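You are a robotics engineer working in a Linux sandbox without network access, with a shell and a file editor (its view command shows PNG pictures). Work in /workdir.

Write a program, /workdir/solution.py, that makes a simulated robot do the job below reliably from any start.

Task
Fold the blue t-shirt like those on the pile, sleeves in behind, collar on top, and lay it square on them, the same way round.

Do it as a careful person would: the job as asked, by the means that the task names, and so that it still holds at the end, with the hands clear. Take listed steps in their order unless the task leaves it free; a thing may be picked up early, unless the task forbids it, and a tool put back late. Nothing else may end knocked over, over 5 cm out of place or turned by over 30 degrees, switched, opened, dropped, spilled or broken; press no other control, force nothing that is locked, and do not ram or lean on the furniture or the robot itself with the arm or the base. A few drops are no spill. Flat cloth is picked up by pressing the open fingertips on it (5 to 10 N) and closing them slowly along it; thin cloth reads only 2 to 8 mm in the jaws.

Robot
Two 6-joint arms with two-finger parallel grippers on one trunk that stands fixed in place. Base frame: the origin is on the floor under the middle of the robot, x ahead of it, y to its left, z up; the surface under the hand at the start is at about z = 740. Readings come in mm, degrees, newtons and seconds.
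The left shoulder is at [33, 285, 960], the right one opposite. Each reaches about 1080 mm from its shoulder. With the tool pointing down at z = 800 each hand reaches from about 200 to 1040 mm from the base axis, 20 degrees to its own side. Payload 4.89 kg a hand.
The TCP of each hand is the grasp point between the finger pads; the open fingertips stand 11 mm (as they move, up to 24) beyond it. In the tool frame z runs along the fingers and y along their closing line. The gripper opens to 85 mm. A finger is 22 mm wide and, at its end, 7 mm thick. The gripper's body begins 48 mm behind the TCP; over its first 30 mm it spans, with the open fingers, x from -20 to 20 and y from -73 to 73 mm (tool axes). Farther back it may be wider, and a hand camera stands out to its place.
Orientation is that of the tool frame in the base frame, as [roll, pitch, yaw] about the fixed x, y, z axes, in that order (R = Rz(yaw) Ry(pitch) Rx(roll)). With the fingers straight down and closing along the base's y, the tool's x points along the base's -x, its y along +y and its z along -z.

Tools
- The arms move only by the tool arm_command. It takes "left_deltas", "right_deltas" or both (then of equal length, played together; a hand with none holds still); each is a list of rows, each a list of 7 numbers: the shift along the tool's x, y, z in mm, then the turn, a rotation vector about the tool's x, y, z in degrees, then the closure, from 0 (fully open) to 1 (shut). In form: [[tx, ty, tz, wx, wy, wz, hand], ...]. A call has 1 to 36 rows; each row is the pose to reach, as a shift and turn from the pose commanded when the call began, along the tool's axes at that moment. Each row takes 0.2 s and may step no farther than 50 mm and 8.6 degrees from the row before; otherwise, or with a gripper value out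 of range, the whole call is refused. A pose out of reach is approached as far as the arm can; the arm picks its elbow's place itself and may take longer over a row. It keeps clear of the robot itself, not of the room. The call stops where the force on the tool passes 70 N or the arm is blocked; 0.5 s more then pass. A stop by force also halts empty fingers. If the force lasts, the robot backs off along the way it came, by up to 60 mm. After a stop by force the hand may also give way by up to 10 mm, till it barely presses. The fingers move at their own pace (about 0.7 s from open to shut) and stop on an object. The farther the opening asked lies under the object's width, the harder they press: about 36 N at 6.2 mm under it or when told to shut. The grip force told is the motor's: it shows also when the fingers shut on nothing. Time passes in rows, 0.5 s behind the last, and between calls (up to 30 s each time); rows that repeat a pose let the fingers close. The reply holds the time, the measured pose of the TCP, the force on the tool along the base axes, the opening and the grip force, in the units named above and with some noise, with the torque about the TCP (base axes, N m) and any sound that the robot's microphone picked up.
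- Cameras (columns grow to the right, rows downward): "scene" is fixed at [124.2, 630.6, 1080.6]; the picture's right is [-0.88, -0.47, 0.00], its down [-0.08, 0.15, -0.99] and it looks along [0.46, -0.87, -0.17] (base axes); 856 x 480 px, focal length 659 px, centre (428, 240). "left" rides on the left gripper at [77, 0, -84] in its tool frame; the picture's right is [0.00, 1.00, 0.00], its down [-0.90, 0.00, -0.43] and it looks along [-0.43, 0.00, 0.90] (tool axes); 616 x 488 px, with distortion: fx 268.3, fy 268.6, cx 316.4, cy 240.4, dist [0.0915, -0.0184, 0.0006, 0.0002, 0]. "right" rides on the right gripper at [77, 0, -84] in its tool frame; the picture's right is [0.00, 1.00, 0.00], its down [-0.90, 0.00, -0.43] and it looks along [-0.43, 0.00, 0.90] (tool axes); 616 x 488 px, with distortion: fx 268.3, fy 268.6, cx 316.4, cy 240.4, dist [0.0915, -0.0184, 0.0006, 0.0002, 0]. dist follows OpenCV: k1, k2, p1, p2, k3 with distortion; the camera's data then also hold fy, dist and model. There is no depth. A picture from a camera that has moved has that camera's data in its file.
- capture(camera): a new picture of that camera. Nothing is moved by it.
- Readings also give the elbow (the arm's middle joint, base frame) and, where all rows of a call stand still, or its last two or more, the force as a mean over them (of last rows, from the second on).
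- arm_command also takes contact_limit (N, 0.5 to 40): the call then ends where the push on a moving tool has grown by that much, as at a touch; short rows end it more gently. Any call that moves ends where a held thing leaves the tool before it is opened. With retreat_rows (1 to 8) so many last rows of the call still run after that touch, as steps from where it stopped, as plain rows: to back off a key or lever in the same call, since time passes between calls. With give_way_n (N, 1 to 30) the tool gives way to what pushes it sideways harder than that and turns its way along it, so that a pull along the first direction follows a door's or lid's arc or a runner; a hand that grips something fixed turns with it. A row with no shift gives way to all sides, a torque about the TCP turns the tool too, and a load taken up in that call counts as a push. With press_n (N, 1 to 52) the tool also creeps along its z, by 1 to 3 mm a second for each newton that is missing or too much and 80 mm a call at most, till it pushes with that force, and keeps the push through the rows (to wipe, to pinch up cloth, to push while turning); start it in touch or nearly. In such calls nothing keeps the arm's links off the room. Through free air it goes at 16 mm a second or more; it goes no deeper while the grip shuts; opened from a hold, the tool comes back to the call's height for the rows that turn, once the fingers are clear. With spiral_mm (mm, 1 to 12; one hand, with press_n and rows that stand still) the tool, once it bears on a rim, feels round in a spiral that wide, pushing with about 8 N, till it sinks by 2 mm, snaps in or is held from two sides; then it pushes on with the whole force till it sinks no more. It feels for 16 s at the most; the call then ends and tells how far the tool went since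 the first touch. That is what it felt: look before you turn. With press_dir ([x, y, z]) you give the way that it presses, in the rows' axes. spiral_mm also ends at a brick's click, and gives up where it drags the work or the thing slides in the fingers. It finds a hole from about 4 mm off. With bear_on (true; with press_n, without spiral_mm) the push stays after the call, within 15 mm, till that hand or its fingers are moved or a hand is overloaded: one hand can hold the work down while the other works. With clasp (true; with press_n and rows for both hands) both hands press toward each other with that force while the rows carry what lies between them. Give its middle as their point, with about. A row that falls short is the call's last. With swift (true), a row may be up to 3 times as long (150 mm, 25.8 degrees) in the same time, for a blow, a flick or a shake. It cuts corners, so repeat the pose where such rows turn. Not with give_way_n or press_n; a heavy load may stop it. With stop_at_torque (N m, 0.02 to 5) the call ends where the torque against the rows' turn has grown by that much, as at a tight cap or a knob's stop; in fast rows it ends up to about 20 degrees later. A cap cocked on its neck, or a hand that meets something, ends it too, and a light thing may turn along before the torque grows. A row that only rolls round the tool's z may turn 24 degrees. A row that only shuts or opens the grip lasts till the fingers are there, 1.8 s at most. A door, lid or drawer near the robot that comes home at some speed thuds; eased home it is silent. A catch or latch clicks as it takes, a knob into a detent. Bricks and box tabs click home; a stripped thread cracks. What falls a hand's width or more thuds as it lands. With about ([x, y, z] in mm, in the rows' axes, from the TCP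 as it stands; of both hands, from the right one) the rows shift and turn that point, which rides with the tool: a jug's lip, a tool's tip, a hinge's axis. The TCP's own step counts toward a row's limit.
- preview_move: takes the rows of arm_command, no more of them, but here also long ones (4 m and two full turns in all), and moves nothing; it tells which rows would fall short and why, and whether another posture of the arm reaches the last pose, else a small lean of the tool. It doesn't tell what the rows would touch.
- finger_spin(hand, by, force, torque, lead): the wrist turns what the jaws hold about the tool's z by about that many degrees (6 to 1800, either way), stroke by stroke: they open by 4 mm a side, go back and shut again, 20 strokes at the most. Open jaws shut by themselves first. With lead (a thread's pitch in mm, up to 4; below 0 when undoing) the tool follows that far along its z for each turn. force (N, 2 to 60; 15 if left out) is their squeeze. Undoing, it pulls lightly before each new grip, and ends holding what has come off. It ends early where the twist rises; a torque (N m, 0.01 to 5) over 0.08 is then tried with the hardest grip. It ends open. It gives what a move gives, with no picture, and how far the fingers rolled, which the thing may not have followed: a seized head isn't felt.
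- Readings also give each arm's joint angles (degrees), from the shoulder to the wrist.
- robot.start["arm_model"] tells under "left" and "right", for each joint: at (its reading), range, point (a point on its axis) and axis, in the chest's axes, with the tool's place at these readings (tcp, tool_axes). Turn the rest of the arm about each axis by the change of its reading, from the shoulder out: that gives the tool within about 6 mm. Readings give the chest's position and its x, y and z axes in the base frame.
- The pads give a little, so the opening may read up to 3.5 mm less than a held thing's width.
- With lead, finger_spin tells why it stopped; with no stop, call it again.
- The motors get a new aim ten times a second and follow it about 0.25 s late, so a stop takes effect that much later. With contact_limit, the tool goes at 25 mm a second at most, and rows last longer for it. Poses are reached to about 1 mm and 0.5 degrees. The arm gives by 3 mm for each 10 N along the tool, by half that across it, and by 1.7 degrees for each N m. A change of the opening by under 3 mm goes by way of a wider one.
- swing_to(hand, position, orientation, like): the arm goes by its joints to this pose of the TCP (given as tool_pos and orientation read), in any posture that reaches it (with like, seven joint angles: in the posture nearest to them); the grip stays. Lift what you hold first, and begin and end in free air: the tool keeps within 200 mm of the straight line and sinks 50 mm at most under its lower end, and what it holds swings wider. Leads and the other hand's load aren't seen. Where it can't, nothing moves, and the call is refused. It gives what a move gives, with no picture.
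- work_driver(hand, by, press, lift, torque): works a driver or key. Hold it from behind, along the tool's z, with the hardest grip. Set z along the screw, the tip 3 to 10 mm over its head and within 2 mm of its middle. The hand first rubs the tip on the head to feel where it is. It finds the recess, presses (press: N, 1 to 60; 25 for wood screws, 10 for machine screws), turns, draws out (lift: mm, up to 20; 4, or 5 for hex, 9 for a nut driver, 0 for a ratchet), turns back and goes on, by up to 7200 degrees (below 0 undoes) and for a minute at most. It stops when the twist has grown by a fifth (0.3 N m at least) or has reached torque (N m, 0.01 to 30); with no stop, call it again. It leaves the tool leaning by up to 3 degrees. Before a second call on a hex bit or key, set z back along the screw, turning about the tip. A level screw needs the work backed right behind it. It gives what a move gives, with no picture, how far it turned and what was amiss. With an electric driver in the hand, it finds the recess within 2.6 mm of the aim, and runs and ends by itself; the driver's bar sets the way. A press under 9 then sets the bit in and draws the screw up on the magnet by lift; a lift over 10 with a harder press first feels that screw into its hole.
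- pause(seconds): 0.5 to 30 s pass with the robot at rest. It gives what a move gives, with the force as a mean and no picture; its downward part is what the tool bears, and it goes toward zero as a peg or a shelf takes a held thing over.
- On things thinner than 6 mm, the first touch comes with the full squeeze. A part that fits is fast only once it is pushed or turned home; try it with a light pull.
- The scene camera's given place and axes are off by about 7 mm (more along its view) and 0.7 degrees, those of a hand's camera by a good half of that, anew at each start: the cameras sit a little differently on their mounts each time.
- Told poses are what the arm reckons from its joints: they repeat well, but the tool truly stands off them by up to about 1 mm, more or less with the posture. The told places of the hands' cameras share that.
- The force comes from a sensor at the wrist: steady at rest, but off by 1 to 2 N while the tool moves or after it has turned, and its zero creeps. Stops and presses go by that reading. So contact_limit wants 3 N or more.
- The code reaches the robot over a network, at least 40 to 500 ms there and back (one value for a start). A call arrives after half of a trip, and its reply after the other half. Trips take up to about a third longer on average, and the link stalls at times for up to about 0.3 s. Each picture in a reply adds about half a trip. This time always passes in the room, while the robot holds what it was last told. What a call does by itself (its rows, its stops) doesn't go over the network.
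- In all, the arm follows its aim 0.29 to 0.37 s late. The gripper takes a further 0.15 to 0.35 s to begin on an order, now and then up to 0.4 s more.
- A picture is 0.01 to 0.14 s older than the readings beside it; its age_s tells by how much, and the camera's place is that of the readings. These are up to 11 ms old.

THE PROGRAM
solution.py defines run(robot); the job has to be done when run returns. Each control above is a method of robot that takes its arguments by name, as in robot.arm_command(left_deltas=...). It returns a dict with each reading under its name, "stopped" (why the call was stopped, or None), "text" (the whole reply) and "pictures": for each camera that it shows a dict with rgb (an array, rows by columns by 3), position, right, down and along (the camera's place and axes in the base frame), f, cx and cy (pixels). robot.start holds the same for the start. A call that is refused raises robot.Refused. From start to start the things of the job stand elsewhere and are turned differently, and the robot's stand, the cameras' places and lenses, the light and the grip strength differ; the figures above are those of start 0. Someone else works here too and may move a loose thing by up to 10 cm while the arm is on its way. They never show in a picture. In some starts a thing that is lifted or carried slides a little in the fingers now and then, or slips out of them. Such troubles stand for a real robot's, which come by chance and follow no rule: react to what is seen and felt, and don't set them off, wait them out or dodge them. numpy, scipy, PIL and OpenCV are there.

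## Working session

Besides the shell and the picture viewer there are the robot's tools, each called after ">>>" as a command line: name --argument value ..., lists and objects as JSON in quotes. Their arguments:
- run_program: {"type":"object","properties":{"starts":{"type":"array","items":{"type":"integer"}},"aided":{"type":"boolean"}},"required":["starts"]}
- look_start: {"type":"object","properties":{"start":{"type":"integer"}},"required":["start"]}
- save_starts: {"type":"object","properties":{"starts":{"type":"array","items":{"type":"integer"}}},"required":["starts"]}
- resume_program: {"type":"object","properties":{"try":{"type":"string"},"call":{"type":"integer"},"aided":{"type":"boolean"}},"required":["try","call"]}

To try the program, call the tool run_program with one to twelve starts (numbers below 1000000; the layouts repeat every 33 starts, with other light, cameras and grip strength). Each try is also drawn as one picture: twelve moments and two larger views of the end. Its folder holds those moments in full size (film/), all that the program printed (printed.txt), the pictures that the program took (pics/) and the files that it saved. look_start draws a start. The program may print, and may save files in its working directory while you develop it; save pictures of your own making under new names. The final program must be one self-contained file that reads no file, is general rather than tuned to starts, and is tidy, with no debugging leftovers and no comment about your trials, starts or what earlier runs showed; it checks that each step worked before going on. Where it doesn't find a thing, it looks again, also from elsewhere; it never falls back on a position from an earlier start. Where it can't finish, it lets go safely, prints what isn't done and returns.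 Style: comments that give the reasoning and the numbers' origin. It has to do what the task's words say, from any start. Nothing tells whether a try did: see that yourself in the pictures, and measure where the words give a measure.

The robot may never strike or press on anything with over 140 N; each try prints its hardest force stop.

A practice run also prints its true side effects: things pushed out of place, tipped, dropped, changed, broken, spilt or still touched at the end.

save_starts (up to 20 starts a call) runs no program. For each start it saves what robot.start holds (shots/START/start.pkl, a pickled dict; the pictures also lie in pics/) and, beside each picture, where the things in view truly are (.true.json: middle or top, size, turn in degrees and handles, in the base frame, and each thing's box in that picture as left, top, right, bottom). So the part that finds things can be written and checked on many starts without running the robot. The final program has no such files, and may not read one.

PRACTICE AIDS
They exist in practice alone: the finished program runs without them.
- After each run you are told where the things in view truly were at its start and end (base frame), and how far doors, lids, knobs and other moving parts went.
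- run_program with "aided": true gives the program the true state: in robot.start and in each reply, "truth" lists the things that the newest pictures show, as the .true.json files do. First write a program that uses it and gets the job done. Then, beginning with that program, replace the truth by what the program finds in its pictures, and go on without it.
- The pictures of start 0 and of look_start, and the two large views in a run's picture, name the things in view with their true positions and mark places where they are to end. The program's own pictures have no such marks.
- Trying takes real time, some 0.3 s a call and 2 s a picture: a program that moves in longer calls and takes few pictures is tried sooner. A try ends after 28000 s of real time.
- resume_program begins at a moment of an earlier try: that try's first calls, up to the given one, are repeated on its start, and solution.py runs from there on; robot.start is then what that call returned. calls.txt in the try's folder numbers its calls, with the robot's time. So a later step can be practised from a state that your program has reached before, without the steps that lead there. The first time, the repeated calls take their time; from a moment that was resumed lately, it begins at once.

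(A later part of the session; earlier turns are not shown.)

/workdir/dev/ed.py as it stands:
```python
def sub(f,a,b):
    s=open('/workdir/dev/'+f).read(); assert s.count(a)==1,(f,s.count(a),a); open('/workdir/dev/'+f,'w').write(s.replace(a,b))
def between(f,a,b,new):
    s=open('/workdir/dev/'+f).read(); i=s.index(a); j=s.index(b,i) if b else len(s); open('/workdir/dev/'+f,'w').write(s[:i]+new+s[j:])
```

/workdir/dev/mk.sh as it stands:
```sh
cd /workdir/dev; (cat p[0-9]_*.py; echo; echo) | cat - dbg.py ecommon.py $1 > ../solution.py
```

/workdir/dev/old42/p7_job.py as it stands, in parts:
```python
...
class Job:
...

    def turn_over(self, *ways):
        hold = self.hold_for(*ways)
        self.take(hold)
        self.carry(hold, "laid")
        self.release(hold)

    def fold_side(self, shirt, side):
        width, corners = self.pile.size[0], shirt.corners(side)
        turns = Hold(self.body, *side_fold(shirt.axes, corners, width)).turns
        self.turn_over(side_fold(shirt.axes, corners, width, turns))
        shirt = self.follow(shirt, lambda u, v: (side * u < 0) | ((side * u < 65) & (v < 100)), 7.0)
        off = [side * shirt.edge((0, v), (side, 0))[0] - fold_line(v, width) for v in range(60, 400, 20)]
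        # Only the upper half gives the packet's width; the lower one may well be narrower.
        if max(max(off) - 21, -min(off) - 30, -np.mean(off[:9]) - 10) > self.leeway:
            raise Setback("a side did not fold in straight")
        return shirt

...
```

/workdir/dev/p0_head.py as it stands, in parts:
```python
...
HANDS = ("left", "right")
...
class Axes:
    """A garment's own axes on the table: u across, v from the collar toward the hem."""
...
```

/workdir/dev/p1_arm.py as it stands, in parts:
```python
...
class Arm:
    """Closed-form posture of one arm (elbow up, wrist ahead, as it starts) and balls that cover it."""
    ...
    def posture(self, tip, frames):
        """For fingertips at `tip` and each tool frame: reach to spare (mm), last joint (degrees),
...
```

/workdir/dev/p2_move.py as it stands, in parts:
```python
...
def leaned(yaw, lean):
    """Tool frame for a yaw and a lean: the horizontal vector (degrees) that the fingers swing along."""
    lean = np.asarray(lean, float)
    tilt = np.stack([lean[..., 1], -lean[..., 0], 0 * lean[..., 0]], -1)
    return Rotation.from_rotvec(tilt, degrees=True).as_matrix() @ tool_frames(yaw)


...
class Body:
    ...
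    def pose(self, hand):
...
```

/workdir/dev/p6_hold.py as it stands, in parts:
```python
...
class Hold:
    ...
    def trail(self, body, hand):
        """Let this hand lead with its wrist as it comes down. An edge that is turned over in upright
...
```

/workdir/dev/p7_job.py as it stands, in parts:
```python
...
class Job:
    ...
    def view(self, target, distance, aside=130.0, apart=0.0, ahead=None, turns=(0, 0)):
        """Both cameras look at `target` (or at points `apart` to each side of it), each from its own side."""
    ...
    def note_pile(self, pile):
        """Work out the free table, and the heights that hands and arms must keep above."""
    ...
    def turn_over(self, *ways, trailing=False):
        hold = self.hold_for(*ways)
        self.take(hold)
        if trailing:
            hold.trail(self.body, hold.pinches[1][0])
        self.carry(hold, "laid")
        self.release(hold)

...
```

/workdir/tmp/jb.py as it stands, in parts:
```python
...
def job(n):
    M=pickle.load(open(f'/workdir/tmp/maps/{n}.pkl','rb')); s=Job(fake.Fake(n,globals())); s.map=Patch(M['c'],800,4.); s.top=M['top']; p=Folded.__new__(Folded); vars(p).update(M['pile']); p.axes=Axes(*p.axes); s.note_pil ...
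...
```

```bash
cd /workdir/dev; sed -n 330,700p p7_job.py
```

```text
        place = self.best_place(footprint, guess_for, lambda axes: self.cost(lay(axes)) + 8 * onward(axes))
        return self.hang_and_lay(self.hold_for(lay(place)), min(40, half - GRIP_U), 8)[::order]

    def hang_and_lay(self, hold, slack, ease):
        """The route is planned for the widest hold; the cloth is lifted `slack` narrower, then pulled taut.
        If it slips out of one hand, the other still lays it on the table, and the next look shows how."""
        most = hold.width()
        self.take(hold)
        hold.narrow(self.body, min(most - slack, np.linalg.norm(self.body.span())), "hung")
        self.go(hold.route, "hung")
        hold.narrow(self.body, self.tauten(most + ease) - ease)
        self.go(hold.route, "laid")
        ends = np.array([self.body.tip(h)[:2] for h, _, _ in hold.pinches])
        self.release(hold)
        self.shirt_near = ends.mean(0) - 175 * hold.forward
        return ends

    def whole_lay(self, shirt, by_left, slant):
        """Hung by the cuff and the hem corner of one side, the shirt and its other sleeve fall straight.
        As far as reach allows it is laid face down (turning it over and back rolls its front askew on
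        its back), and taken by the wearer's left or right as wished. Gives the hold, if there is one,
        whether that is by the left, and whether the shirt will end face up."""
        best = (np.inf, None, False, False)
        if shirt.spread > 0.55 and min(shirt.disorder(1), shirt.disorder(-1)) < 155:
            for side, toward in product((1, -1), repeat=2):
                cost, hold = self.side_hold(shirt.axes, shirt.corners(side), self.spot, toward, slant)
                left, face_up = (side > 0) != shirt.face_up, (side != toward) != shirt.face_up
                if hold.cost < IMPOSSIBLE:
                    cost += 450 * (left != by_left) + 600 * face_up
                    best = min(best, (cost, hold, left, face_up), key=itemgetter(0))
        return best[1:]

    def smoothing(self, shirt, side):
        """Pleats form on the side that hung free. Lifted by that side to about the middle, stretched and
        drawn down again while the other side stays on the table, the cloth must lie flat."""
        still = align(PATTERN[side * PATTERN[:, 0] < -100], shirt.outline, shirt.axes)[0]
        place = Axes(still.world(20 * heading(LEVEL) * [side, 1]), still.collar)
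        return Hold(self.body, *side_lay(self.body, shirt.axes, shirt.corners(side), place, side, LEVEL, True, 220.0))

    def look(self):
        return Shirt(*self.see_shirt(self.shirt_near))

    def ready(self, shirt, ease):
        """Whether the shirt lies flat, face down and within reach. A pleat of 15 mm takes 3.5 % off its area."""
        return (not shirt.face_up and shirt.spread > 0.985 - 0.005 * ease and shirt.flaw() < 20 + 3 * ease
                and shirt.wrinkles(self.views) < SMOOTH + ease and self.fold_cost(shirt.axes, True)[0] < IMPOSSIBLE)

    def spread(self):
        """Lay the shirt out until it is ready to fold. The demands ease a little with each lay, and much
        where another lay could only turn it over; the slant is varied."""
        by_left, smoothed, tips = False, 2, None
        for lays in range(LAYS + 1):
            shirt, ease = self.look(), max(lays - 3, 0)
            if self.ready(shirt, ease):
                return shirt
            if lays == LAYS:
                raise Impasse("the shirt will not lie flat within reach")
            held = (1 if by_left else -1) * (-1) ** smoothed        # face down, the wearer's left is +u
            pleated = shirt.wrinkles(self.views) > SMOOTH + ease
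            if (smoothed < 1 + pleated and not shirt.face_up and shirt.spread > 0.84 and shirt.side_length(held) > 300
                    and (hold := self.smoothing(shirt, -held)).cost < IMPOSSIBLE):
                tips, smoothed = self.hang_and_lay(hold, 0, 20), smoothed + 1
            else:
                hold, by_left, face_up = self.whole_lay(shirt, not by_left, LEVEL - 4 * (ease // 2 % 3))
                if (face_up or not hold) and self.ready(shirt, ease + 7):
                    return shirt
                if hold:
                    tips, smoothed = self.hang_and_lay(hold, 45, 20), 0
                else:
                    tips, smoothed = self.open_out(shirt, shirt.tips(self.body.shoulders[:, :2], tips)), 2

    def follow(self, shirt, untouched, height):
        """Look again after a fold; the part of the outline that was left alone tells any shift."""
        outline, face_up = self.see_shirt(shirt.middle, 500.0, height)
        part = shirt.local()[untouched(*shirt.local().T)]
        return Shirt(outline, face_up, align(part, outline, align(part, outline, shirt.axes)[0], scale=5.0)[0])

    def turn_over(self, *ways, trailing=False):
        hold = self.hold_for(*ways)
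        self.take(hold)
        if trailing:
            hold.trail(self.body, hold.pinches[1][0])
        self.carry(hold, "laid")
        self.release(hold)

    def fold_side(self, shirt, side):
        width, corners = self.pile.size[0], shirt.corners(side)
        turns = Hold(self.body, *side_fold(shirt.axes, corners, width)).turns
        self.turn_over(side_fold(shirt.axes, corners, width, turns), trailing=True)
        shirt = self.follow(shirt, lambda u, v: (side * u < 0) | ((side * u < 65) & (v < 100)), 7.0)
        off = [side * shirt.edge((0, v), (side, 0))[0] - fold_line(v, width) for v in range(60, 400, 20)]
        # Only the upper half gives the packet's width; the lower one may well be narrower.
        if max(max(off) - 21, -min(off) - 30, -np.mean(off[:9]) - 10) > self.leeway:
            raise Setback("a side did not fold in straight")
        return shirt

    def slide(self, shirt, place, points):
        hold = self.hold_for(sliding(shirt.axes, place, points))
        self.take(hold)
        self.taken_at = None
        # Half a millimetre deeper than the press, the fingertips stay in touch although poses are 1 mm off.
        pressed = {h: self.body.tip(h)[2] - corner_drop(self.body.pose(h)) - 0.5 for h in HANDS}
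        for _, poses in hold.route[:-1]:
            for h, pose in poses.items():
                pose[2] = pressed[h] + corner_drop(pose)
        self.go(hold.route, "laid")
        self.go(hold.route)
        moved = self.follow(Shirt(place.world(shirt.local()), False, place), lambda u, v: abs(u) < HEM[0] + 10, 7.0)
        if not -0.04 < moved.spread - shirt.spread < 0.08:      # sliding draws small pleats out
            raise Setback("the shirt lost its shape as it was slid")
        return moved

    def bring_round(self, strip):
        """Hands that stand side by side pinch upright and hold all layers. If that gains much, the
        strip is slid to where they stand best for the hem and for the way to the pile."""
        footprint, now = resample(strip.local(), 25), strip.axes
        room = lambda axes: self.map.sample(self.room, axes.world(footprint)).min(-1)

        def blocked(axes):
            start, end = (a.world(ON_STRIP.mean(0)) for a in (now, axes))
            way = [centred(ON_STRIP, start + k * (end - start), now.collar + k * wrap(axes.collar - now.collar))
                   for k in np.linspace(0.2, 1, 5)]
            return np.any([room(a) < min(12, room(now) - 4) for a in way], 0) * IMPOSSIBLE

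        def guess_for(axes):
            slide = self.guess((now.world(ON_STRIP), 0), (axes.world(ON_STRIP), 0))
            return blocked(axes) + self.guess_last_steps(axes) + slide

        def cost_of(place):
            return blocked(place) + 2 * self.cost(*self.last_steps(place)) + self.cost(sliding(now, place, ON_STRIP))

        place = self.best_place(footprint, guess_for, cost_of)
        worthwhile = cost_of(place) + 20 < 2 * self.cost(*self.last_steps(now))
        return self.slide(strip, place, ON_STRIP) if worthwhile else strip

    def fold_hem(self, shirt):
        width, length = self.pile.size
        u, v = shirt.local().T
        # The width is checked first, because a strip is easier to open out again than a packet.
        if np.ptp(np.percentile(u[v < length], [5, 95])) > width + 18 + self.leeway:
            raise Setback("the sides are not folded in to the pile's width")
        v = shirt.edge((0, 0), (0, 1))[1] - INSET
        sides = np.array([shirt.edge((0, v), (side, 0))[0] for side in (1, -1)])

        def way(apart):
            across = sides.mean() + np.array([0.5, -0.5]) * max(np.ptp(sides) - 40, apart)
            return hem_fold(shirt.axes, np.array([shirt.edge((u, 0), (0, 1)) for u in across]), length)

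        self.turn_over(*map(way, 2 * GRIP_U + np.array([-8, 0, 8])))
        packet = self.follow(shirt, lambda u, v: v < length - 60, 14.0)
        size = fit_box(packet.outline, packet.axes.collar)[1]
        if abs(size - self.pile.size).max() > 18 + self.leeway:
            raise Setback("the hem did not fold up to the pile's size")
        if packet.extreme((0, -1))[1] < -10 - self.leeway:
            raise Setback("the hem was folded up past the collar")
        return packet

    def stack(self, packet):
        box, (_, length) = fit_box(packet.outline, packet.axes.collar)
        axes = Axes(box.origin, (box.collar + packet.axes.collar) / 2)
        axes = Axes(axes.world((0, -length / 2)), axes.collar)
        shorts = self.short(length) + np.arange(0, 25, 4)
        hold = self.hold_for(*(stacking(axes, length, self.pile, short) for short in shorts))
        self.take(hold)
        for waypoint in ("hung", "above", "laid"):
            self.carry(hold, waypoint)
        self.stacked = True
        self.release(hold)

    def pile_views(self):
        near, views = self.pile.axes.origin, []
        for manner in (dict(ahead=self.pile.axes.collar), dict(turns=(-70, 70))):
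            views += self.view(near, 420, **manner) or self.view(near, 500)
        if not views:
            raise Setback("the cameras cannot be brought over the pile")
        return views

    def see_pile(self):
        return Folded(self.pile_views(), self.pile.axes.origin)

    def faults(self):
        """What is amiss with the shirt on the pile. The limits are those of a neat fold."""
        pile, views = self.pile, self.pile_views()
        top = Folded(views, pile.axes.origin)
        if top.height < pile.height + 15:
            raise Setback("the shirt has not come to lie on the pile")
        u, v = pile.axes.local(top.outline).T
        edges = np.array([np.percentile(u, 85), -np.percentile(u, 15), -v.min(), v.max()])
        patch, juts = Patch(pile.axes.origin, 200, 2.0), []
        for s, view, edge in zip((1, -1), views, np.maximum(edges, pile.size[0] / 2)):
            # A flap low at a side shows only from that side, and a slanting view makes a neat side bulge too.
            cloth = opened(view.colours(patch, pile.height + 5)[1], 2) & patch.fill(pile.corners(45))
            slant = abs(s * pile.axes.local(view.position[:2])[0] - edge) / (view.position[2] - TABLE)
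            juts.append(np.max(s * pile.axes.local(patch.xy[cloth])[:, 0], initial=0) - edge - slant * pile.height)
        turned = abs(wrap(top.axes.collar - pile.axes.collar))
        checks = {"its edges lie over 25 mm off the pile's": abs(edges - np.repeat(pile.size / 2, 2)).max() > 25,
                  "it is not smooth and square": top.fullness < 0.84 or top.height > pile.height + 48,
                  "it does not lie face up, the same way round": len(top.print) < 0.4 * len(pile.print) or turned > 10,
                  "cloth sticks out by over 15 mm": max(juts) > 15}
        return [fault for fault, found in checks.items() if found]

    def take_back(self):
        """Lift a badly stacked shirt off the pile by its shoulders, so that its folds drop open."""
        top = self.see_pile()
        shirt = Shirt(top.outline, True, top.axes)
        shoulders = [shirt.edge((side * (GRIP_U + 8), 0), (0, -1)) for side in (1, -1)]
        self.open_out(shirt, top.axes.world(shoulders), max(self.pile.height, 58) + 12)

    def attempt(self):
        if self.shirt_near is None:
            self.survey()
            self.choose_spot()
        shirt = self.spread()
        side, nearer = near_side(shirt.axes), self.fold_cost(shirt.axes, True)[1]
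        self.note_pile(self.see_pile())     # its size shows better with no heap beside it
        shirt = self.fold_side(shirt, side)
        if nearer:
            shirt = self.slide(shirt, nearer, ON_FLAP * [side, 1])
        strip = self.fold_side(shirt, -side)
        self.note_pile(self.see_pile())     # it may have been moved meanwhile
        self.stack(self.fold_hem(self.bring_round(strip)))

    def work(self):
        """Gives what is not done in the end."""
        faults = []
        while self.setbacks < ATTEMPTS:
            try:
                if faults:
                    self.take_back()
                    faults, self.stacked = [], False
                if not self.stacked:
                    self.attempt()
                faults = self.faults()
                if faults and self.setbacks < ATTEMPTS - 2:     # later, a new start would risk more than it gains
                    raise Setback("; ".join(faults))
                self.withdraw()
                return faults
            except (Setback, self.robot.Refused) as trouble:
                print(f"Setback: {trouble}.")
                self.setbacks += 1
                self.let_go()
                self.withdraw()
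                if isinstance(trouble, Impasse):
                    break
        return faults or ["the shirt is not folded and stacked"]


def run(robot):
    faults = Job(robot).work()
    print("Not done: " + "; ".join(faults) + "." if faults else "The shirt lies folded on the pile.")
```

```bash
cd /workdir/dev; cp old42/p6_hold.py p6_hold.py
cat > /tmp/e.py <<'EOF'
from ed import sub
sub('p7_job.py','''    def turn_over(self, *ways, trailing=False):''','''    def turn_over(self, *ways):''')
sub('p7_job.py','''        if trailing:
            hold.trail(self.body, hold.pinches[1][0])
''','')
sub('p7_job.py',''', turns), trailing=True)''',''', turns))''')
EOF
PYTHONPATH=. python3 /tmp/e.py; diff old42/p7_job.py p7_job.py
cd /workdir; ls runs | tail -14; sed -n 160,172p runs/043_start736/calls.txt | cut -c1-400; cat tmp/jb.py; grep -n "call 16[3-8]\|^16[3-8]" runs/043_start736/log.txt | cut -c1-500 | head -20; ls runs/043_start736
```

```text
4c4
< ATTEMPTS = 4
---
> ATTEMPTS = 5
15c15
<         self.setbacks = 0
---
>         self.setbacks, self.stacked = 0, False
493a494
>         self.stacked = True
556,557c557,559
<                     faults = []
<                 self.attempt()
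---
>                     faults, self.stacked = [], False
>                 if not self.stacked:
>                     self.attempt()
042_start703
042_start704
043_start733
043_start736
043_start739
043_start740
043_start741
043_start743
043_start748
043_start749
043_start750
043_start752
043_start757
043_start769
160 439.7 s arm_command
161 443.3 s arm_command
162 443.8 s capture
163 448.1 s arm_command
164 449.7 s arm_command
165 451.9 s arm_command
166 456.8 s arm_command
167 458.6 s arm_command
168 462.8 s arm_command
exec(open('/workdir/dev/load.py').read())
sys.path.insert(0,'/workdir/dev'); import fake,os
def job(n):
    M=pickle.load(open(f'/workdir/tmp/maps/{n}.pkl','rb')); s=Job(fake.Fake(n,globals())); s.map=Patch(M['c'],800,4.); s.top=M['top']; p=Folded.__new__(Folded); vars(p).update(M['pile']); p.axes=Axes(*p.axes); s.note_pile(p); return s
if __name__=='__main__':
  C=range(100,291,10); print('  ',*['%3d'%c for c in C])
  for n in range(33):
    if not os.path.exists(f'maps/{n}.pkl'): continue
    s=job(n); cells=s.map.xy[::2,::2][s.room[::2,::2]>130]; out=[]
    for c in C:
        A=centred(PATTERN,cells[:,None],np.full((len(cells),1),float(c))); m=s.map.sample(s.room,A.world(PATTERN[::2])).min(1)
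        hem=A.world(np.array([[0,420.]]))[:,0]; far=np.max([np.linalg.norm(hem-a.base[:2],axis=1) for a in s.body.arms.values()],0)
        out.append(np.max(m[far<1040],initial=-99))
    print('%2d'%n,*['%3d'%x for x in out],'pile',s.pile.axes.origin.round(),round(s.pile.axes.collar))
210:163 arm_c 15  t=448.1 w=1336 |L p 544 39 845 f 1.1 1.1 4.0 g 6.5 |R p 473 143 844 f -4.6 -4.1 0.8 g 6.1
213:164 arm_c 3  t=449.7 w=1346 |L p 531 32 847 f 0.8 1.2 2.4 g 29.6 |R p 459 137 849 f -5.1 -4.1 -0.5 g 29.9
214:165 arm_c 5  t=451.9 w=1354 |L p 493 11 925 f 1.2 0.7 2.3 g 29.6 |R p 417 124 926 f -6.0 -4.2 0.1 g 29.9
215:166 arm_c 28  t=456.8 w=1357 |L p 574 133 1035 f 2.3 -0.2 1.8 g 50.7 |R p 536 89 1040 f -3.7 -1.2 0.6 g 30.3 stops so far: 1, the hardest at 76 N stopped in row 19 (left hand): the force on the tool passed its limit at 76 N (the readings are from after the stop) (hand on the other arm); the comm
217:167 arm_c 2  t=458.6 w=1358 |L p 574 132 1035 f 2.0 -0.3 1.6 g 44.5 |R p 536 89 1038 f -2.5 -2.4 0.1 g 44.5 stops so far: 1, the hardest at 76 N
218:168 arm_c 13  t=462.8 w=1360 |L p 589 205 995 f 0.7 0.2 1.9 g 44.5 |R p 585 -284 1035 f -1.5 -1.1 -0.3 g 44.5 stops so far: 1, the hardest at 76 N
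c001_left.pkl
c002_right.pkl
c004_left.pkl
c005_right.pkl
c007_left.pkl
c008_right.pkl
c011_left.pkl
c012_right.pkl
c015_left.pkl
c016_right.pkl
c019_left.pkl
c020_right.pkl
c022_left.pkl
c023_right.pkl
c036_left.pkl
c037_right.pkl
c050_left.pkl
c051_right.pkl
c053_left.pkl
c054_right.pkl
c056_left.pkl
c057_right.pkl
c072_left.pkl
c073_right.pkl
c075_left.pkl
c076_right.pkl
c078_left.pkl
c079_right.pkl
c081_left.pkl
c082_right.pkl
c084_left.pkl
c085_right.pkl
c096_left.pkl
c097_right.pkl
c099_left.pkl
c100_right.pkl
c110_left.pkl
c111_right.pkl
c122_left.pkl
c123_right.pkl
c125_left.pkl
c126_right.pkl
c128_left.pkl
c129_right.pkl
c139_left.pkl
c140_right.pkl
c152_left.pkl
c153_right.pkl
c162_scene.pkl
calls.txt
corr.pk
film
film.png
h023.pk
h037.pk
h057.pk
h085.pk
h100.pk
h111.pk
h129.pk
h140.pk
h153.pk
log.txt
pics
printed.txt
s023.pk
s037.pk
s057.pk
s079.pk
s100.pk
s111.pk
s123.pk
s140.pk
s153.pk
solution.py
```

```bash
cd /workdir; sed -n 205,222p runs/043_start736/log.txt | cut -c1-900; cat dev/dbg.py; cat dev/fake.py; cat dev/ecommon.py dev/e35.py
```

```text
#hung 159
160 arm_c 24  t=439.7 w=1290 |L p 845 159 1062 f 0.4 1.0 2.0 g 6.5 |R p 714 137 1056 f -1.7 -2.2 -0.3 g 6.1
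161 arm_c 13  t=443.3 w=1310 |L p 705 130 1061 f 0.9 1.2 2.6 g 6.5 |R p 630 231 1057 f -5.5 -4.2 -0.8 g 6.1
#above 161
162 capture scene {'own_corners': [[612.0, 265.0, 870.0], [682.0, 123.0, 867.0], [672.0, 202.0, 899.0], [649.0, 180.0, 904.0]], 'neck': [690.0, 183.0, 834.0], 'lies_open': 0.1, 'top_z': 1061.0}
163 arm_c 15  t=448.1 w=1336 |L p 544 39 845 f 1.1 1.1 4.0 g 6.5 |R p 473 143 844 f -4.6 -4.1 0.8 g 6.1
#laid 163
#rel attempt [[12, -24], [-24, -12]]
164 arm_c 3  t=449.7 w=1346 |L p 531 32 847 f 0.8 1.2 2.4 g 29.6 |R p 459 137 849 f -5.1 -4.1 -0.5 g 29.9
165 arm_c 5  t=451.9 w=1354 |L p 493 11 925 f 1.2 0.7 2.3 g 29.6 |R p 417 124 926 f -6.0 -4.2 0.1 g 29.9
166 arm_c 28  t=456.8 w=1357 |L p 574 133 1035 f 2.3 -0.2 1.8 g 50.7 |R p 536 89 1040 f -3.7 -1.2 0.6 g 30.3 stops so far: 1, the hardest at 76 N stopped in row 19 (left hand): the force on the tool passed its limit at 76 N (the readings are from after the stop) (hand on the other arm); the comm
#! a move fell short (stopped in row 19 (left hand): the force on the tool passed its limit at 76 N (the readings are from after the stop) (hand on the other arm); the commanded pose is now the measured one)
167 arm_c 2  t=458.6 w=1358 |L p 574 132 1035 f 2.0 -0.3 1.6 g 44.5 |R p 536 89 1038 f -2.5 -2.4 0.1 g 44.5 stops so far: 1, the hardest at 76 N
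168 arm_c 13  t=462.8 w=1360 |L p 589 205 995 f 0.7 0.2 1.9 g 44.5 |R p 585 -284 1035 f -1.5 -1.1 -0.3 g 44.5 stops so far: 1, the hardest at 76 N
import time as _time, pickle as _pickle
_T0=_time.time()
def LOG(*a):
    with open("log.txt","a") as f: print(*a,file=f)
class Spy:
    """dev wrapper: logs calls, saves pictures"""
    def __init__(s,robot):
        s._r=robot; s.Refused=robot.Refused; s.n=0; s.truth={}
        s.start=dict(robot.start)
        if "left_tool_pos" not in s.start: s.start.update(robot.pause(seconds=0.5))
        if "arm_model" not in s.start: s.start["arm_model"]=ARM_MODEL
        s._t(s.start)
    def _t(s,r):
        seen={}
        for t in r.get("truth") or []:
            if t["name"].startswith("folded") and t["centre"][2]<785: continue
            s.truth[t["name"]]=t
            if t["name"]=="blue t-shirt": seen=t
        return seen
    def __getattr__(s,name):
        f=getattr(s._r,name)
        def g(**k):
            r=f(**k); s.n+=1; t=s._t(r)
            if name=="capture":
                p=dict(r["pictures"][k["camera"]]); p["truth"]=r.get("truth"); p["camera"]=k["camera"]; p["read"]=getattr(s,"_last",None) if "_last" in s.__dict__ else None
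                _pickle.dump(p,open("c%03d_%s.pkl"%(s.n,k["camera"]),"wb"))
                LOG(s.n,"capture",k["camera"],{a:t[a] for a in("own_corners","neck","lies_open","top_z")} if t else "")
            elif "left_tool_pos" in r:
                s._last={a:b for a,b in r.items() if a not in("pictures","truth")}
                rows=len(k.get("left_deltas") or k.get("right_deltas") or [])
                extra=[l for l in r["text"].split("\n") if not l.startswith(("left_","right_","time_s","chest","left joints","right joints"))]
                I=lambda v:" ".join("%.0f"%x for x in v)
                LOG(s.n,name[:5],rows,{a:b for a,b in k.items() if "deltas" not in a} or "","t=%.1f w=%.0f"%(r["time_s"],_time.time()-_T0),*["|%s p %s f %s g %s"%(h[0].upper(),I(r[h+"_tool_pos"])," ".join("%.1f"%x for x in r[h+"_force"]),r[h+"_gripper_width"]) for h in HANDS],*[e[:150] for e in extra])
            return r
        return g
ARM_MODEL={'left': {'at': [11.23, 2.79, 0.0, 99.53, 102.36, 89.93, 11.4], 'range': [[-170.0, 170.0], [-95.0, 112.0], [0.0, 0.0], [2.0, 164.0], [-66.0, 273.0], [-170.0, 170.0], [-175.0, 175.0]], 'point': [[60.0, 420.0, 0.0], [33.1, 284.6, 0.0], [33.1, 284.6, 0.0], [78.9, 409.1, 424.5], [454.6, 334.5, 340.8], [429.8, 209.9, 340.8], [528.0, 190.3, 240.9]], 'axis': [[0.0, 0.0, -1.0], [0.1948, 0.9808, 0.0], [0.0, 0.0, 0.0], [0.1948, 0.9808, 0.0], [-0.1948, -0.9808, 0.0], [0.9808, -0.1948, 0.0007], [-0.0004, 0.0013, 1.0]], 'slides': [False, False, False, False, False, False, False], 'tcp': [528.0, 190.1, 98.9], 'tool_axes': [[-1.0, -0.0029, -0.0004], [-0.0029, 1.0, -0.0013], [0.0004, -0.0013, -1.0]]}, 'right': {'at': [2.16, 3.78, 0.0, 96.52, 100.29, 90.0, 2.18], 'range': [[-170.0, 170.0], [-95.0, 112.0], [0.0, 0.0], [2.0, 164.0], [-66.0, 273.0], [-170.0, 170.0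], [-175.0, 175.0]], 'point': [[60.0, -420.0, 0.0], [54.8, -282.1, 0.0], [54.8, -282.1, 0.0], [87.7, -412.0, 424.1], [473.1, -397.4, 354.0], [468.4, -270.5, 354.0], [568.3, -266.8, 254.0]], 'axis': [[0.0, 0.0, 1.0], [-0.0376, 0.9993, 0.0], [0.0, 0.0, 0.0], [-0.0376, 0.9993, 0.0], [0.0376, -0.9993, 0.0], [-0.9993, -0.0376, 0.0002], [-0.0002, 0.0001, -1.0]], 'slides': [False, False, False, False, False, False, False], 'tcp': [568.2, -266.7, 111.9], 'tool_axes': [[-1.0, 0.0004, 0.0002], [0.0004, 1.0, 0.0001], [-0.0002, 0.0001, -1.0]]}}
"""kinematics-only stand-in for the robot, to catch exceptions and refused rows offline"""
import pickle,json,glob,numpy as np
from scipy.spatial.transform import Rotation as Ro
class Fake:
    class Refused(Exception): pass
    def __init__(s,n,ns):
        s.start=pickle.load(open(f'/workdir/shots/{n}/start.pkl','rb'))
        s.start['truth']=[t for f in glob.glob(f'/workdir/shots/{n}/pics/*.true.json') for t in json.load(open(f))['things']]
        s.st=dict(s.start); s.st['text']=''; s.ns=ns
        s.arms={h:ns['Arm'](dict(s.start['arm_model'][h],chest=np.array(s.start['chest position']))) for h in('left','right')}
    def arm_command(s,**k):
        st=dict(s.st); B={}
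        for h in('left','right'):
            rows=k.get(h+'_deltas')
            p=np.array(st[h+'_tool_pos']);R=Ro.from_euler('xyz',st[h+'_orientation'],degrees=True)
            if not rows:
                M=R.as_matrix(); B[h]=[s.arms[h].posture(p+24*M[:,2],M[None])[3]]*36; continue
            assert len(rows)<=36; prev=np.zeros(7); B[h]=[]; n=len(rows)
            for r in np.array(rows):
                if np.linalg.norm(r[:3]-prev[:3])>(150 if k.get('swift') else 50) or (Ro.from_rotvec(prev[3:6],degrees=True).inv()*Ro.from_rotvec(r[3:6],degrees=True)).magnitude()>np.radians(8.6): raise s.Refused(str((prev,r)))
                prev=r; M=(R*Ro.from_rotvec(r[3:6],degrees=True)).as_matrix(); q=p+R.apply(r[:3])
                sp,spin,bend,balls=s.arms[h].posture(q+24*M[:,2],M[None]); B[h].append(balls)
                if sp[0]<0 or abs(spin[0])>175: print('  !!',h,'spare',sp.round(),'spin',spin.round(),q.round())
            st[h+'_tool_pos']=q.round(1).tolist(); st[h+'_orientation']=Ro.from_matrix(M).as_euler('xyz',degrees=True).tolist(); st[h+'_gripper_width']=max(85*(1-r[6]),7.0)
            e=balls[0,15]-s.arms[h].base; st[h+'_joint angles']=[-s.arms[h].side*np.degrees(np.arctan2(e[1],e[0])),0,0,0,0,0,spin[0]]
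        G=[s.ns['gaps_between'](a,b)[0,0] for a,b in zip(B['left'],B['right'])]; g=min(G)
        if g<0:
            import traceback; i=int(np.argmin(G)); RR=s.ns['Arm'].RADII; D=np.linalg.norm(B['left'][i][0][:,None]-B['right'][i][0],axis=-1)-RR[:,None]-RR
            print('  !! gap',round(g),'row',i,'of',n,'balls',np.unravel_index(D.argmin(),D.shape),[f.name+(':'+f.line[-12:] if f.name=='take' else '') for f in traceback.extract_stack()[2:-4]])
        st['time_s']+=.6+.2*n; s.st=st; return st
    def pause(s,**k): return s.st
    def capture(s,camera): return s.st
import inspect as _insp
R1=lambda v:np.round(np.asarray(v,float)).astype(int).tolist()
def dump(name,**k): _pickle.dump(k,open(name+".pk","wb"))
def why(b,route):
    for i,(st,p) in enumerate(route):
        B=[];out=[]
        for h in HANDS:
            a=b.arms[h]; sp,spin,bend,balls=a.posture(p[h][:3],leaned(p[h][3],p[h][None,4:])); B.append(balls)
            rough=a.side*(p[h][3]-bearing(p[h][:3]-a.base))-12; spin=rough+wrap(spin-rough); up=balls[:,2:-5]
            room=(up[...,2]-Arm.RADII[2:-5]-b.ground(up[...,:2]))[0]; post=(np.hypot(balls[...,0]-a.base[0],balls[...,1])-Arm.RADII-50).min()
            out+=[(h,k,round(float(v))) for k,v in dict(reach=6-sp[0],spin=abs(spin[0])-168,bend=100*(.3-bend[0]),post=-post,**{"room%d"%(room.argmin()+2):3-room.min()}).items() if v>0]
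        g=gaps_between(*B)[0,0]
        if out or g<8: LOG("#why",i,st.name,st.kind,out,"gap %.0f"%g,[R1(p[h]) for h in HANDS])
class Dev(Job):
    def survey(s):
        Job.survey(s); p=s.pile; LOG("#pile",R1(p.axes.origin),round(p.axes.collar,1),R1(p.size),p.height); dump("corr",**s.corrections)
    def choose_spot(s,*a):
        t=_time.process_time(); r=Job.choose_spot(s,*a); LOG("#spot",R1(s.spot.origin),s.spot.collar,"cpu %.1f"%(_time.process_time()-t)); return r
    def hold_for(s,*w):
        try: return Job.hold_for(s,*w)
        except Setback: why(s.body,Hold(s.body,*w[0]).route); raise
    def take(s,hold):
        LOG("#hold",{0:"spread",45:"lay_by_side"}.get(s.slack,"open_out") if _insp.stack()[1].function=="hang_and_lay" else _insp.stack()[2].function,round(hold.cost,1),"ways",",".join("%s%.0f"%(h[0],wrap(bearing(-x)-p.outward)) for h,x,p in hold.pinches),[(st.name,[R1(p[h]) for h in HANDS]) for st,p in hold.route if st.name in("down","laid")])
        if __import__("os").environ.get("ROUTE")==_insp.stack()[1].function: [print(st.name,st.kind,[R1(p[h]) for h in HANDS]) for st,p in hold.route]
        dump("h%03d"%s.robot.n,pts=[(st.name,[p[h].copy() for h in HANDS]) for st,p in hold.route if st.name in("down","laid")],shifts={h:x for h,x,_ in hold.pinches})
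        Job.take(s,hold); LOG("#width",[s.body.now[h+"_gripper_width"] for h in HANDS])
    def tauten(s,most):
        d=lambda:round(np.linalg.norm(s.body.tip("left")-s.body.tip("right"))); a=d(); w=Job.tauten(s,most); LOG("#taut",a,d(),bool(s.body.now["stopped"])); return w
    def carry(s,hold,until):
        names=[f.function for f in _insp.stack()]
        Job.carry(s,hold,until)
        if "stack" in names: LOG("#"+until,s.robot.n); until=="above" and s.robot.capture(camera="scene")
    def note(s,sh):
        dump("s%03d"%s.robot.n,outline=sh.outline,origin=sh.axes.origin,collar=sh.axes.collar)
        LOG("#shirt",s.robot.n,R1(sh.axes.origin),round(sh.axes.collar,1),"spread %.3f misfit %.1f flaw %.0f"%(sh.spread,getattr(sh,"misfit",0),sh.flaw()),sh.face_up,"L",R1([sh.edge(np.array([u,0]),(0,1))[1] for u in(-50,0,50)]),"W",R1([[sh.edge(np.array([0,v]),(k,0))[0] for k in(-1,1)] for v in(60,120,190,280,370) if v<sh.local()[:,1].max()]))
        return sh
    def look(s): sh=Job.look(s); LOG("#wr %.1f"%sh.wrinkles(s.views)); return s.note(sh)
    def whole_lay(s,sh,l,sl):
        r=Job.whole_lay(s,sh,l,sl); LOG("#lay","none" if not r[0] else "B" if r[1] else "A",r[2]); return r
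    def hang_and_lay(s,h,slack,e): s.slack=slack; return Job.hang_and_lay(s,h,slack,e)
    def pile_views(s): s.pv=Job.pile_views(s); return s.pv
    def release(s,hold):
        LOG("#rel",_insp.stack()[2].function,[R1([s.body.pose(h)[4:]@hold.forward,cross(hold.forward,s.body.pose(h)[4:])]) for h,_,_ in hold.pinches]); Job.release(s,hold)
    def let_go(s): LOG("#!",__import__("sys").exc_info()[1]); Job.let_go(s)
    def follow(s,*a): return s.note(Job.follow(s,*a))
    def faults(s):
        r=Job.faults(s); LOG("#! faults",r); p=s.pile; f=Folded(s.pv,p.axes.origin)
        LOG("#final",R1(p.axes.local(f.axes.origin)),"ang %.1f"%wrap(f.axes.collar-p.axes.collar),R1(f.size),"h",f.height,"full %.2f"%f.fullness,"print",len(f.print),R1(p.axes.local(f.print.mean(0))) if len(f.print) else None,{k:s.robot.truth["blue t-shirt"][k] for k in("top_z",)} if s.robot.truth else "")
        if s.robot.truth: LOG("#corners",R1(p.axes.local(np.array(s.robot.truth["blue t-shirt"]["own_corners"])[:,:2])),R1(p.axes.local(s.robot.truth["blue t-shirt"]["neck"][:2])))
        s.robot.capture(camera="scene"); return r
HEAPS=[[524,-29],[464,-84],[785,-289],[517,12],[478,-126],[486,-219],[558,-231],[666,-31],[501,-63],[660,-90],[780,-110],[367,-36],[484,-65],[385,-196],[394,-306],[742,133],[494,-42],[529,-119],[567,-41],[486,-29],[429,-45],[587,-160],[629,281],[602,-131],[473,-185],[437,-137],[488,-36],[407,-183],[522,-182],[849,283],[537,-164],[756,-18],[621,-78]]
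def layout(r): return int(np.linalg.norm(np.array(HEAPS)-r.truth["blue t-shirt"]["centre"][:2],axis=1).argmin()) if "blue t-shirt" in r.truth else -1
def run(robot):
    r=Spy(robot); n=layout(r)
    LOG("#V",n)
    Dev(r).work()
```

```bash
cd /workdir/dev; sh mk.sh e35.py; cat load.py; cd /workdir/tmp; cat > hit.py <<'EOF'
from jb import *
np.set_printoptions(precision=1,suppress=True,linewidth=200)
H=pickle.load(open('/workdir/runs/043_start736/h153.pk','rb'))
print(H)
c=pickle.load(open('/workdir/runs/043_start736/c162_scene.pkl','rb'))
print({k:v for k,v in c['read'].items() if k!='text'})
EOF
python3 hit.py; grep "#pile" /workdir/runs/043_start736/log.txt; cat /workdir/runs/043_start736/printed.txt | cut -c1-400
```

```text
import glob,pickle,sys,time
sys.path[:0]=['/workdir/tmp']
from mont import mont
for _f in sorted(glob.glob('/workdir/dev/p[0-9]_*.py')): exec(compile(open(_f).read(),_f,'exec'))
def cap(run,c): return pickle.load(open(glob.glob(f'/workdir/runs/{run}/c{int(c):03d}_*.pkl')[0],'rb'))
def V(run,c,corr=None):
    p=cap(run,c); return View(p,p['camera'],corr[p['camera']] if corr else np.zeros(6))
def start(s): return pickle.load(open(f'/workdir/shots/{s}/start.pkl','rb'))
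np.set_printoptions(precision=2,suppress=True,linewidth=180)
{'pts': [('down', [array([819.7,  -0.7, 748.7, 131. ,  23.3, -11.6]), array([898.4, -91.3, 746.9, 131. ,  -0.3,  15.6])]), ('laid', [array([535.7,  45.4, 822. , -62. , -21.9,  15.6]), array([479.4, 151.3, 822. , -62. ,  15.6,  21.9])])], 'shifts': {'left': array([19.6, 17.1,  0. ]), 'right': array([19.6, 17.1,  0. ])}}
{'stopped': None, 'time_s': 443.3, 'left_tool_pos': [705.3, 130.3, 1060.7], 'left_orientation': [-167.9, -11.9, 116.7], 'left_force': [0.9, 1.2, 2.6], 'left_torque': [-0.1, -0.01, 0.24], 'left_gripper_width': 6.5, 'left_gripper_force': 22.0, 'left_joint angles': [13.6, 41.2, 0.0, 42.7, 67.1, 91.0, -48.3], 'left_elbow': [330.2, 347.0, 1280.0], 'right_tool_pos': [630.3, 231.3, 1056.9], 'right_orientation': [144.0, 0.1, 118.2], 'right_force': [-5.5, -4.2, -0.8], 'right_torque': [0.59, -0.65, 0.12], 'right_gripper_width': 6.1, 'right_gripper_force': 21.8, 'right_joint angles': [42.2, 37.9, 0.0, 66.9, 139.9, 98.2, 101.3], 'right_elbow': [249.1, -239.1, 1294.9], "left joints allow a turn about the tool's z of": [120.0, -220.0], "right joints allow a turn about the tool's z of": [70.0, -270.0], 'chest position': [0.1, -0.0, 960.1], 'chest axes': [[1.0, 0.0, 0.0], [0.0, 1.0, -0.0001], [0.0, 0.0001, 1.0]]}
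#pile [572, 134] 29.5 [183, 222] 55
Setback: a move fell short (stopped in row 19 (left hand): the force on the tool passed its limit at 76 N (the readings are from after the stop) (hand on the other arm); the commanded pose is now the measured one).
```

```bash
cd /workdir/tmp; cat > hit.py <<'EOF'
from jb import *
s=job(10); b=s.body
print(s.pile.axes.origin,s.pile.axes.collar)
s.pile.axes=Axes([572,134],29.5); s.note_pile(s.pile)
def put(P):
    st=dict(b.now)
    for h,p in P.items():
        M=leaned(p[3],p[4:]); q=p[:3]-24*M[:,2]
        sp,spin,bend,balls=b.arms[h].posture(p[:3],M[None])
        st[h+'_tool_pos']=q.tolist(); st[h+'_orientation']=Rotation.from_matrix(M).as_euler('xyz',degrees=True).tolist()
        e=balls[0,15]-b.arms[h].base; st[h+'_joint angles']=[-b.arms[h].side*np.degrees(np.arctan2(e[1],e[0])),0,0,0,0,0,spin[0]]
    b.now=st; s.robot.st=st
for ll,lr in (((-21.9,15.6),(15.6,21.9)),((-12,12),(15.6,21.9)),((-12,5),(15.6,21.9))):
    P={'left':np.r_[493,11,925,-62,ll],'right':np.r_[417,124,926,-62,lr]}
    for p in P.values(): p[:3]+=24*leaned(p[3],p[4:])[:,2]
    put(P); print({h:b.pose(h) for h in HANDS})
    cmd=b.command
    def spy(tracks,**k):
        B=[b.arms[h].posture(tracks[h][:,:3],leaned(tracks[h][:,3],tracks[h][:,4:]))[3] for h in HANDS]
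        for i in range(len(B[0])):
            D=np.linalg.norm(B[0][i][:,None]-B[1][i],axis=-1)-Arm.RADII[:,None]-Arm.RADII
            print(i+1,tracks['left'][i].round(),tracks['right'][i].round(),round(D.min()),np.array(np.unravel_index(D.argmin(),D.shape)))
        cmd(tracks,**k)
    b.command=spy; s.pictures=lambda:[1]
    s.view(s.pile.axes.origin,420,ahead=s.pile.axes.collar)
    b.command=cmd
    break
EOF
python3 hit.py
```

```text
[572.23 134.32] 29.198067915542424
{'left': array([484.16,  17.3 , 903.59, -62.  , -21.9 ,  15.6 ]), 'right': array([423.3 , 132.84, 904.59, -62.  ,  15.6 ,  21.9 ])}
```

```bash
cd /workdir/tmp; sed -i 's/    s.view(s.pile.axes.origin,420,ahead=s.pile.axes.collar)/    s.view(s.pile.axes.origin,420,ahead=s.pile.axes.collar) or print("no") or s.view(s.pile.axes.origin,500) or print("no2") or s.view(s.pile.axes.origin,420,turns=(-70,70))/; /^    break/d' hit.py; python3 hit.py | cut -c1-150 | head -100
```

```text
[572.23 134.32] 29.198067915542424
{'left': array([484.16,  17.3 , 903.59, -62.  , -21.9 ,  15.6 ]), 'right': array([423.3 , 132.84, 904.59, -62.  ,  15.6 ,  21.9 ])}
no
1 [487.  22. 908. -60. -22.  15.] [428. 131. 909. -60.  18.  22.] 32 [ 9 10]
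2 [492.  32. 917. -57. -23.  14.] [439. 127. 918. -57.  23.  22.] 32 [ 9 10]
3 [498.  43. 927. -54. -24.  12.] [449. 124. 927. -54.  27.  22.] 34 [ 9 10]
4 [502.  51. 934. -51. -28.  11.] [457. 121. 935. -51.  30.  21.] 41 [ 9 10]
5 [507.  59. 942. -48. -33.  10.] [465. 118. 942. -48.  31.  20.] 48 [9 2]
6 [511.  67. 949. -45. -38.   8.] [473. 115. 950. -45.  32.  19.] 46 [0 0]
7 [516.  75. 957. -43. -43.   7.] [482. 112. 957. -43.  34.  18.] 38 [1 0]
8 [522.  87. 967. -39. -48.   7.] [494. 108. 968. -39.  37.  17.] 27 [1 0]
9 [528.  98. 977. -35. -52.   7.] [505. 104. 978. -35.  39.  17.] 18 [1 0]
10 [532. 106. 984. -32. -52.   3.] [513. 101. 985. -32.  38.  20.] 11 [1 0]
11 [536. 113. 990. -30. -51.  -3.] [520.  99. 991. -30.  36.  25.] 6 [1 0]
12 [539. 119. 996. -28. -50.  -9.] [526.  96. 997. -28.  34.  31.] 6 [1 0]
13 [ 543.  126. 1002.  -26.  -48.  -15.] [ 533.   94. 1003.  -26.   32.   36.] 10 [1 0]
14 [ 547.  133. 1009.  -23.  -45.  -18.] [ 540.   92. 1009.  -23.   30.   38.] 16 [1 0]
15 [ 551.  141. 1016.  -21.  -40.  -18.] [ 548.   89. 1017.  -21.   27.   36.] 21 [1 0]
16 [ 556.  149. 1024.  -18.  -35.  -17.] [ 556.   86. 1024.  -18.   24.   34.] 28 [1 0]
17 [ 560.  157. 1031.  -15.  -30.  -17.] [ 565.   83. 1031.  -15.   21.   32.] 33 [3 2]
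18 [ 565.  166. 1039.  -12.  -25.  -15.] [ 573.   80. 1039.  -12.   19.   29.] 33 [3 2]
19 [ 569.  174. 1046.   -9.  -20.  -13.] [ 582.   77. 1047.   -9.   17.   26.] 35 [3 2]
20 [ 574.  183. 1054.   -7.  -15.  -11.] [ 590.   74. 1054.   -7.   15.   24.] 39 [3 2]
21 [ 578.  191. 1062.   -4.  -13.  -11.] [ 599.   71. 1062.   -4.   11.   21.] 45 [3 2]
22 [ 582.  199. 1069.   -1.  -12.  -12.] [ 607.   68. 1069.   -1.    7.   18.] 52 [3 2]
23 [ 587.  207. 1076.    2.  -12.  -12.] [ 615.   65. 1076.    2.    3.   14.] 61 [3 2]
24 [ 592.  216. 1084.    4.  -11.  -13.] [ 624.   62. 1084.    4.   -2.   12.] 71 [3 2]
25 [ 597.  226. 1094.    8.   -9.  -14.] [ 634.   58. 1094.    8.   -6.   12.] 88 [3 2]
26 [ 603.  236. 1103.   11.   -7.  -16.] [ 645.   54. 1103.   11.  -11.   12.] 106 [3 2]
27 [ 606.  242. 1108.   13.   -6.  -16.] [ 650.   53. 1108.   13.  -13.   12.] 115 [3 2]Traceback (most recent call last):
  File "/workdir/tmp/hit.py", line 15, in <module>
    for p in P.values(): p[:3]+=24*leaned(p[3],p[4:])[:,2]
                         ^^^^^^^^^^^^^^^^^^^^^^^^^^^^^^^^^
numpy._core._exceptions._UFuncOutputCastingError: Cannot cast ufunc 'add' output from dtype('float64') to dtype('int64') with casting rule 'same_kind'
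```

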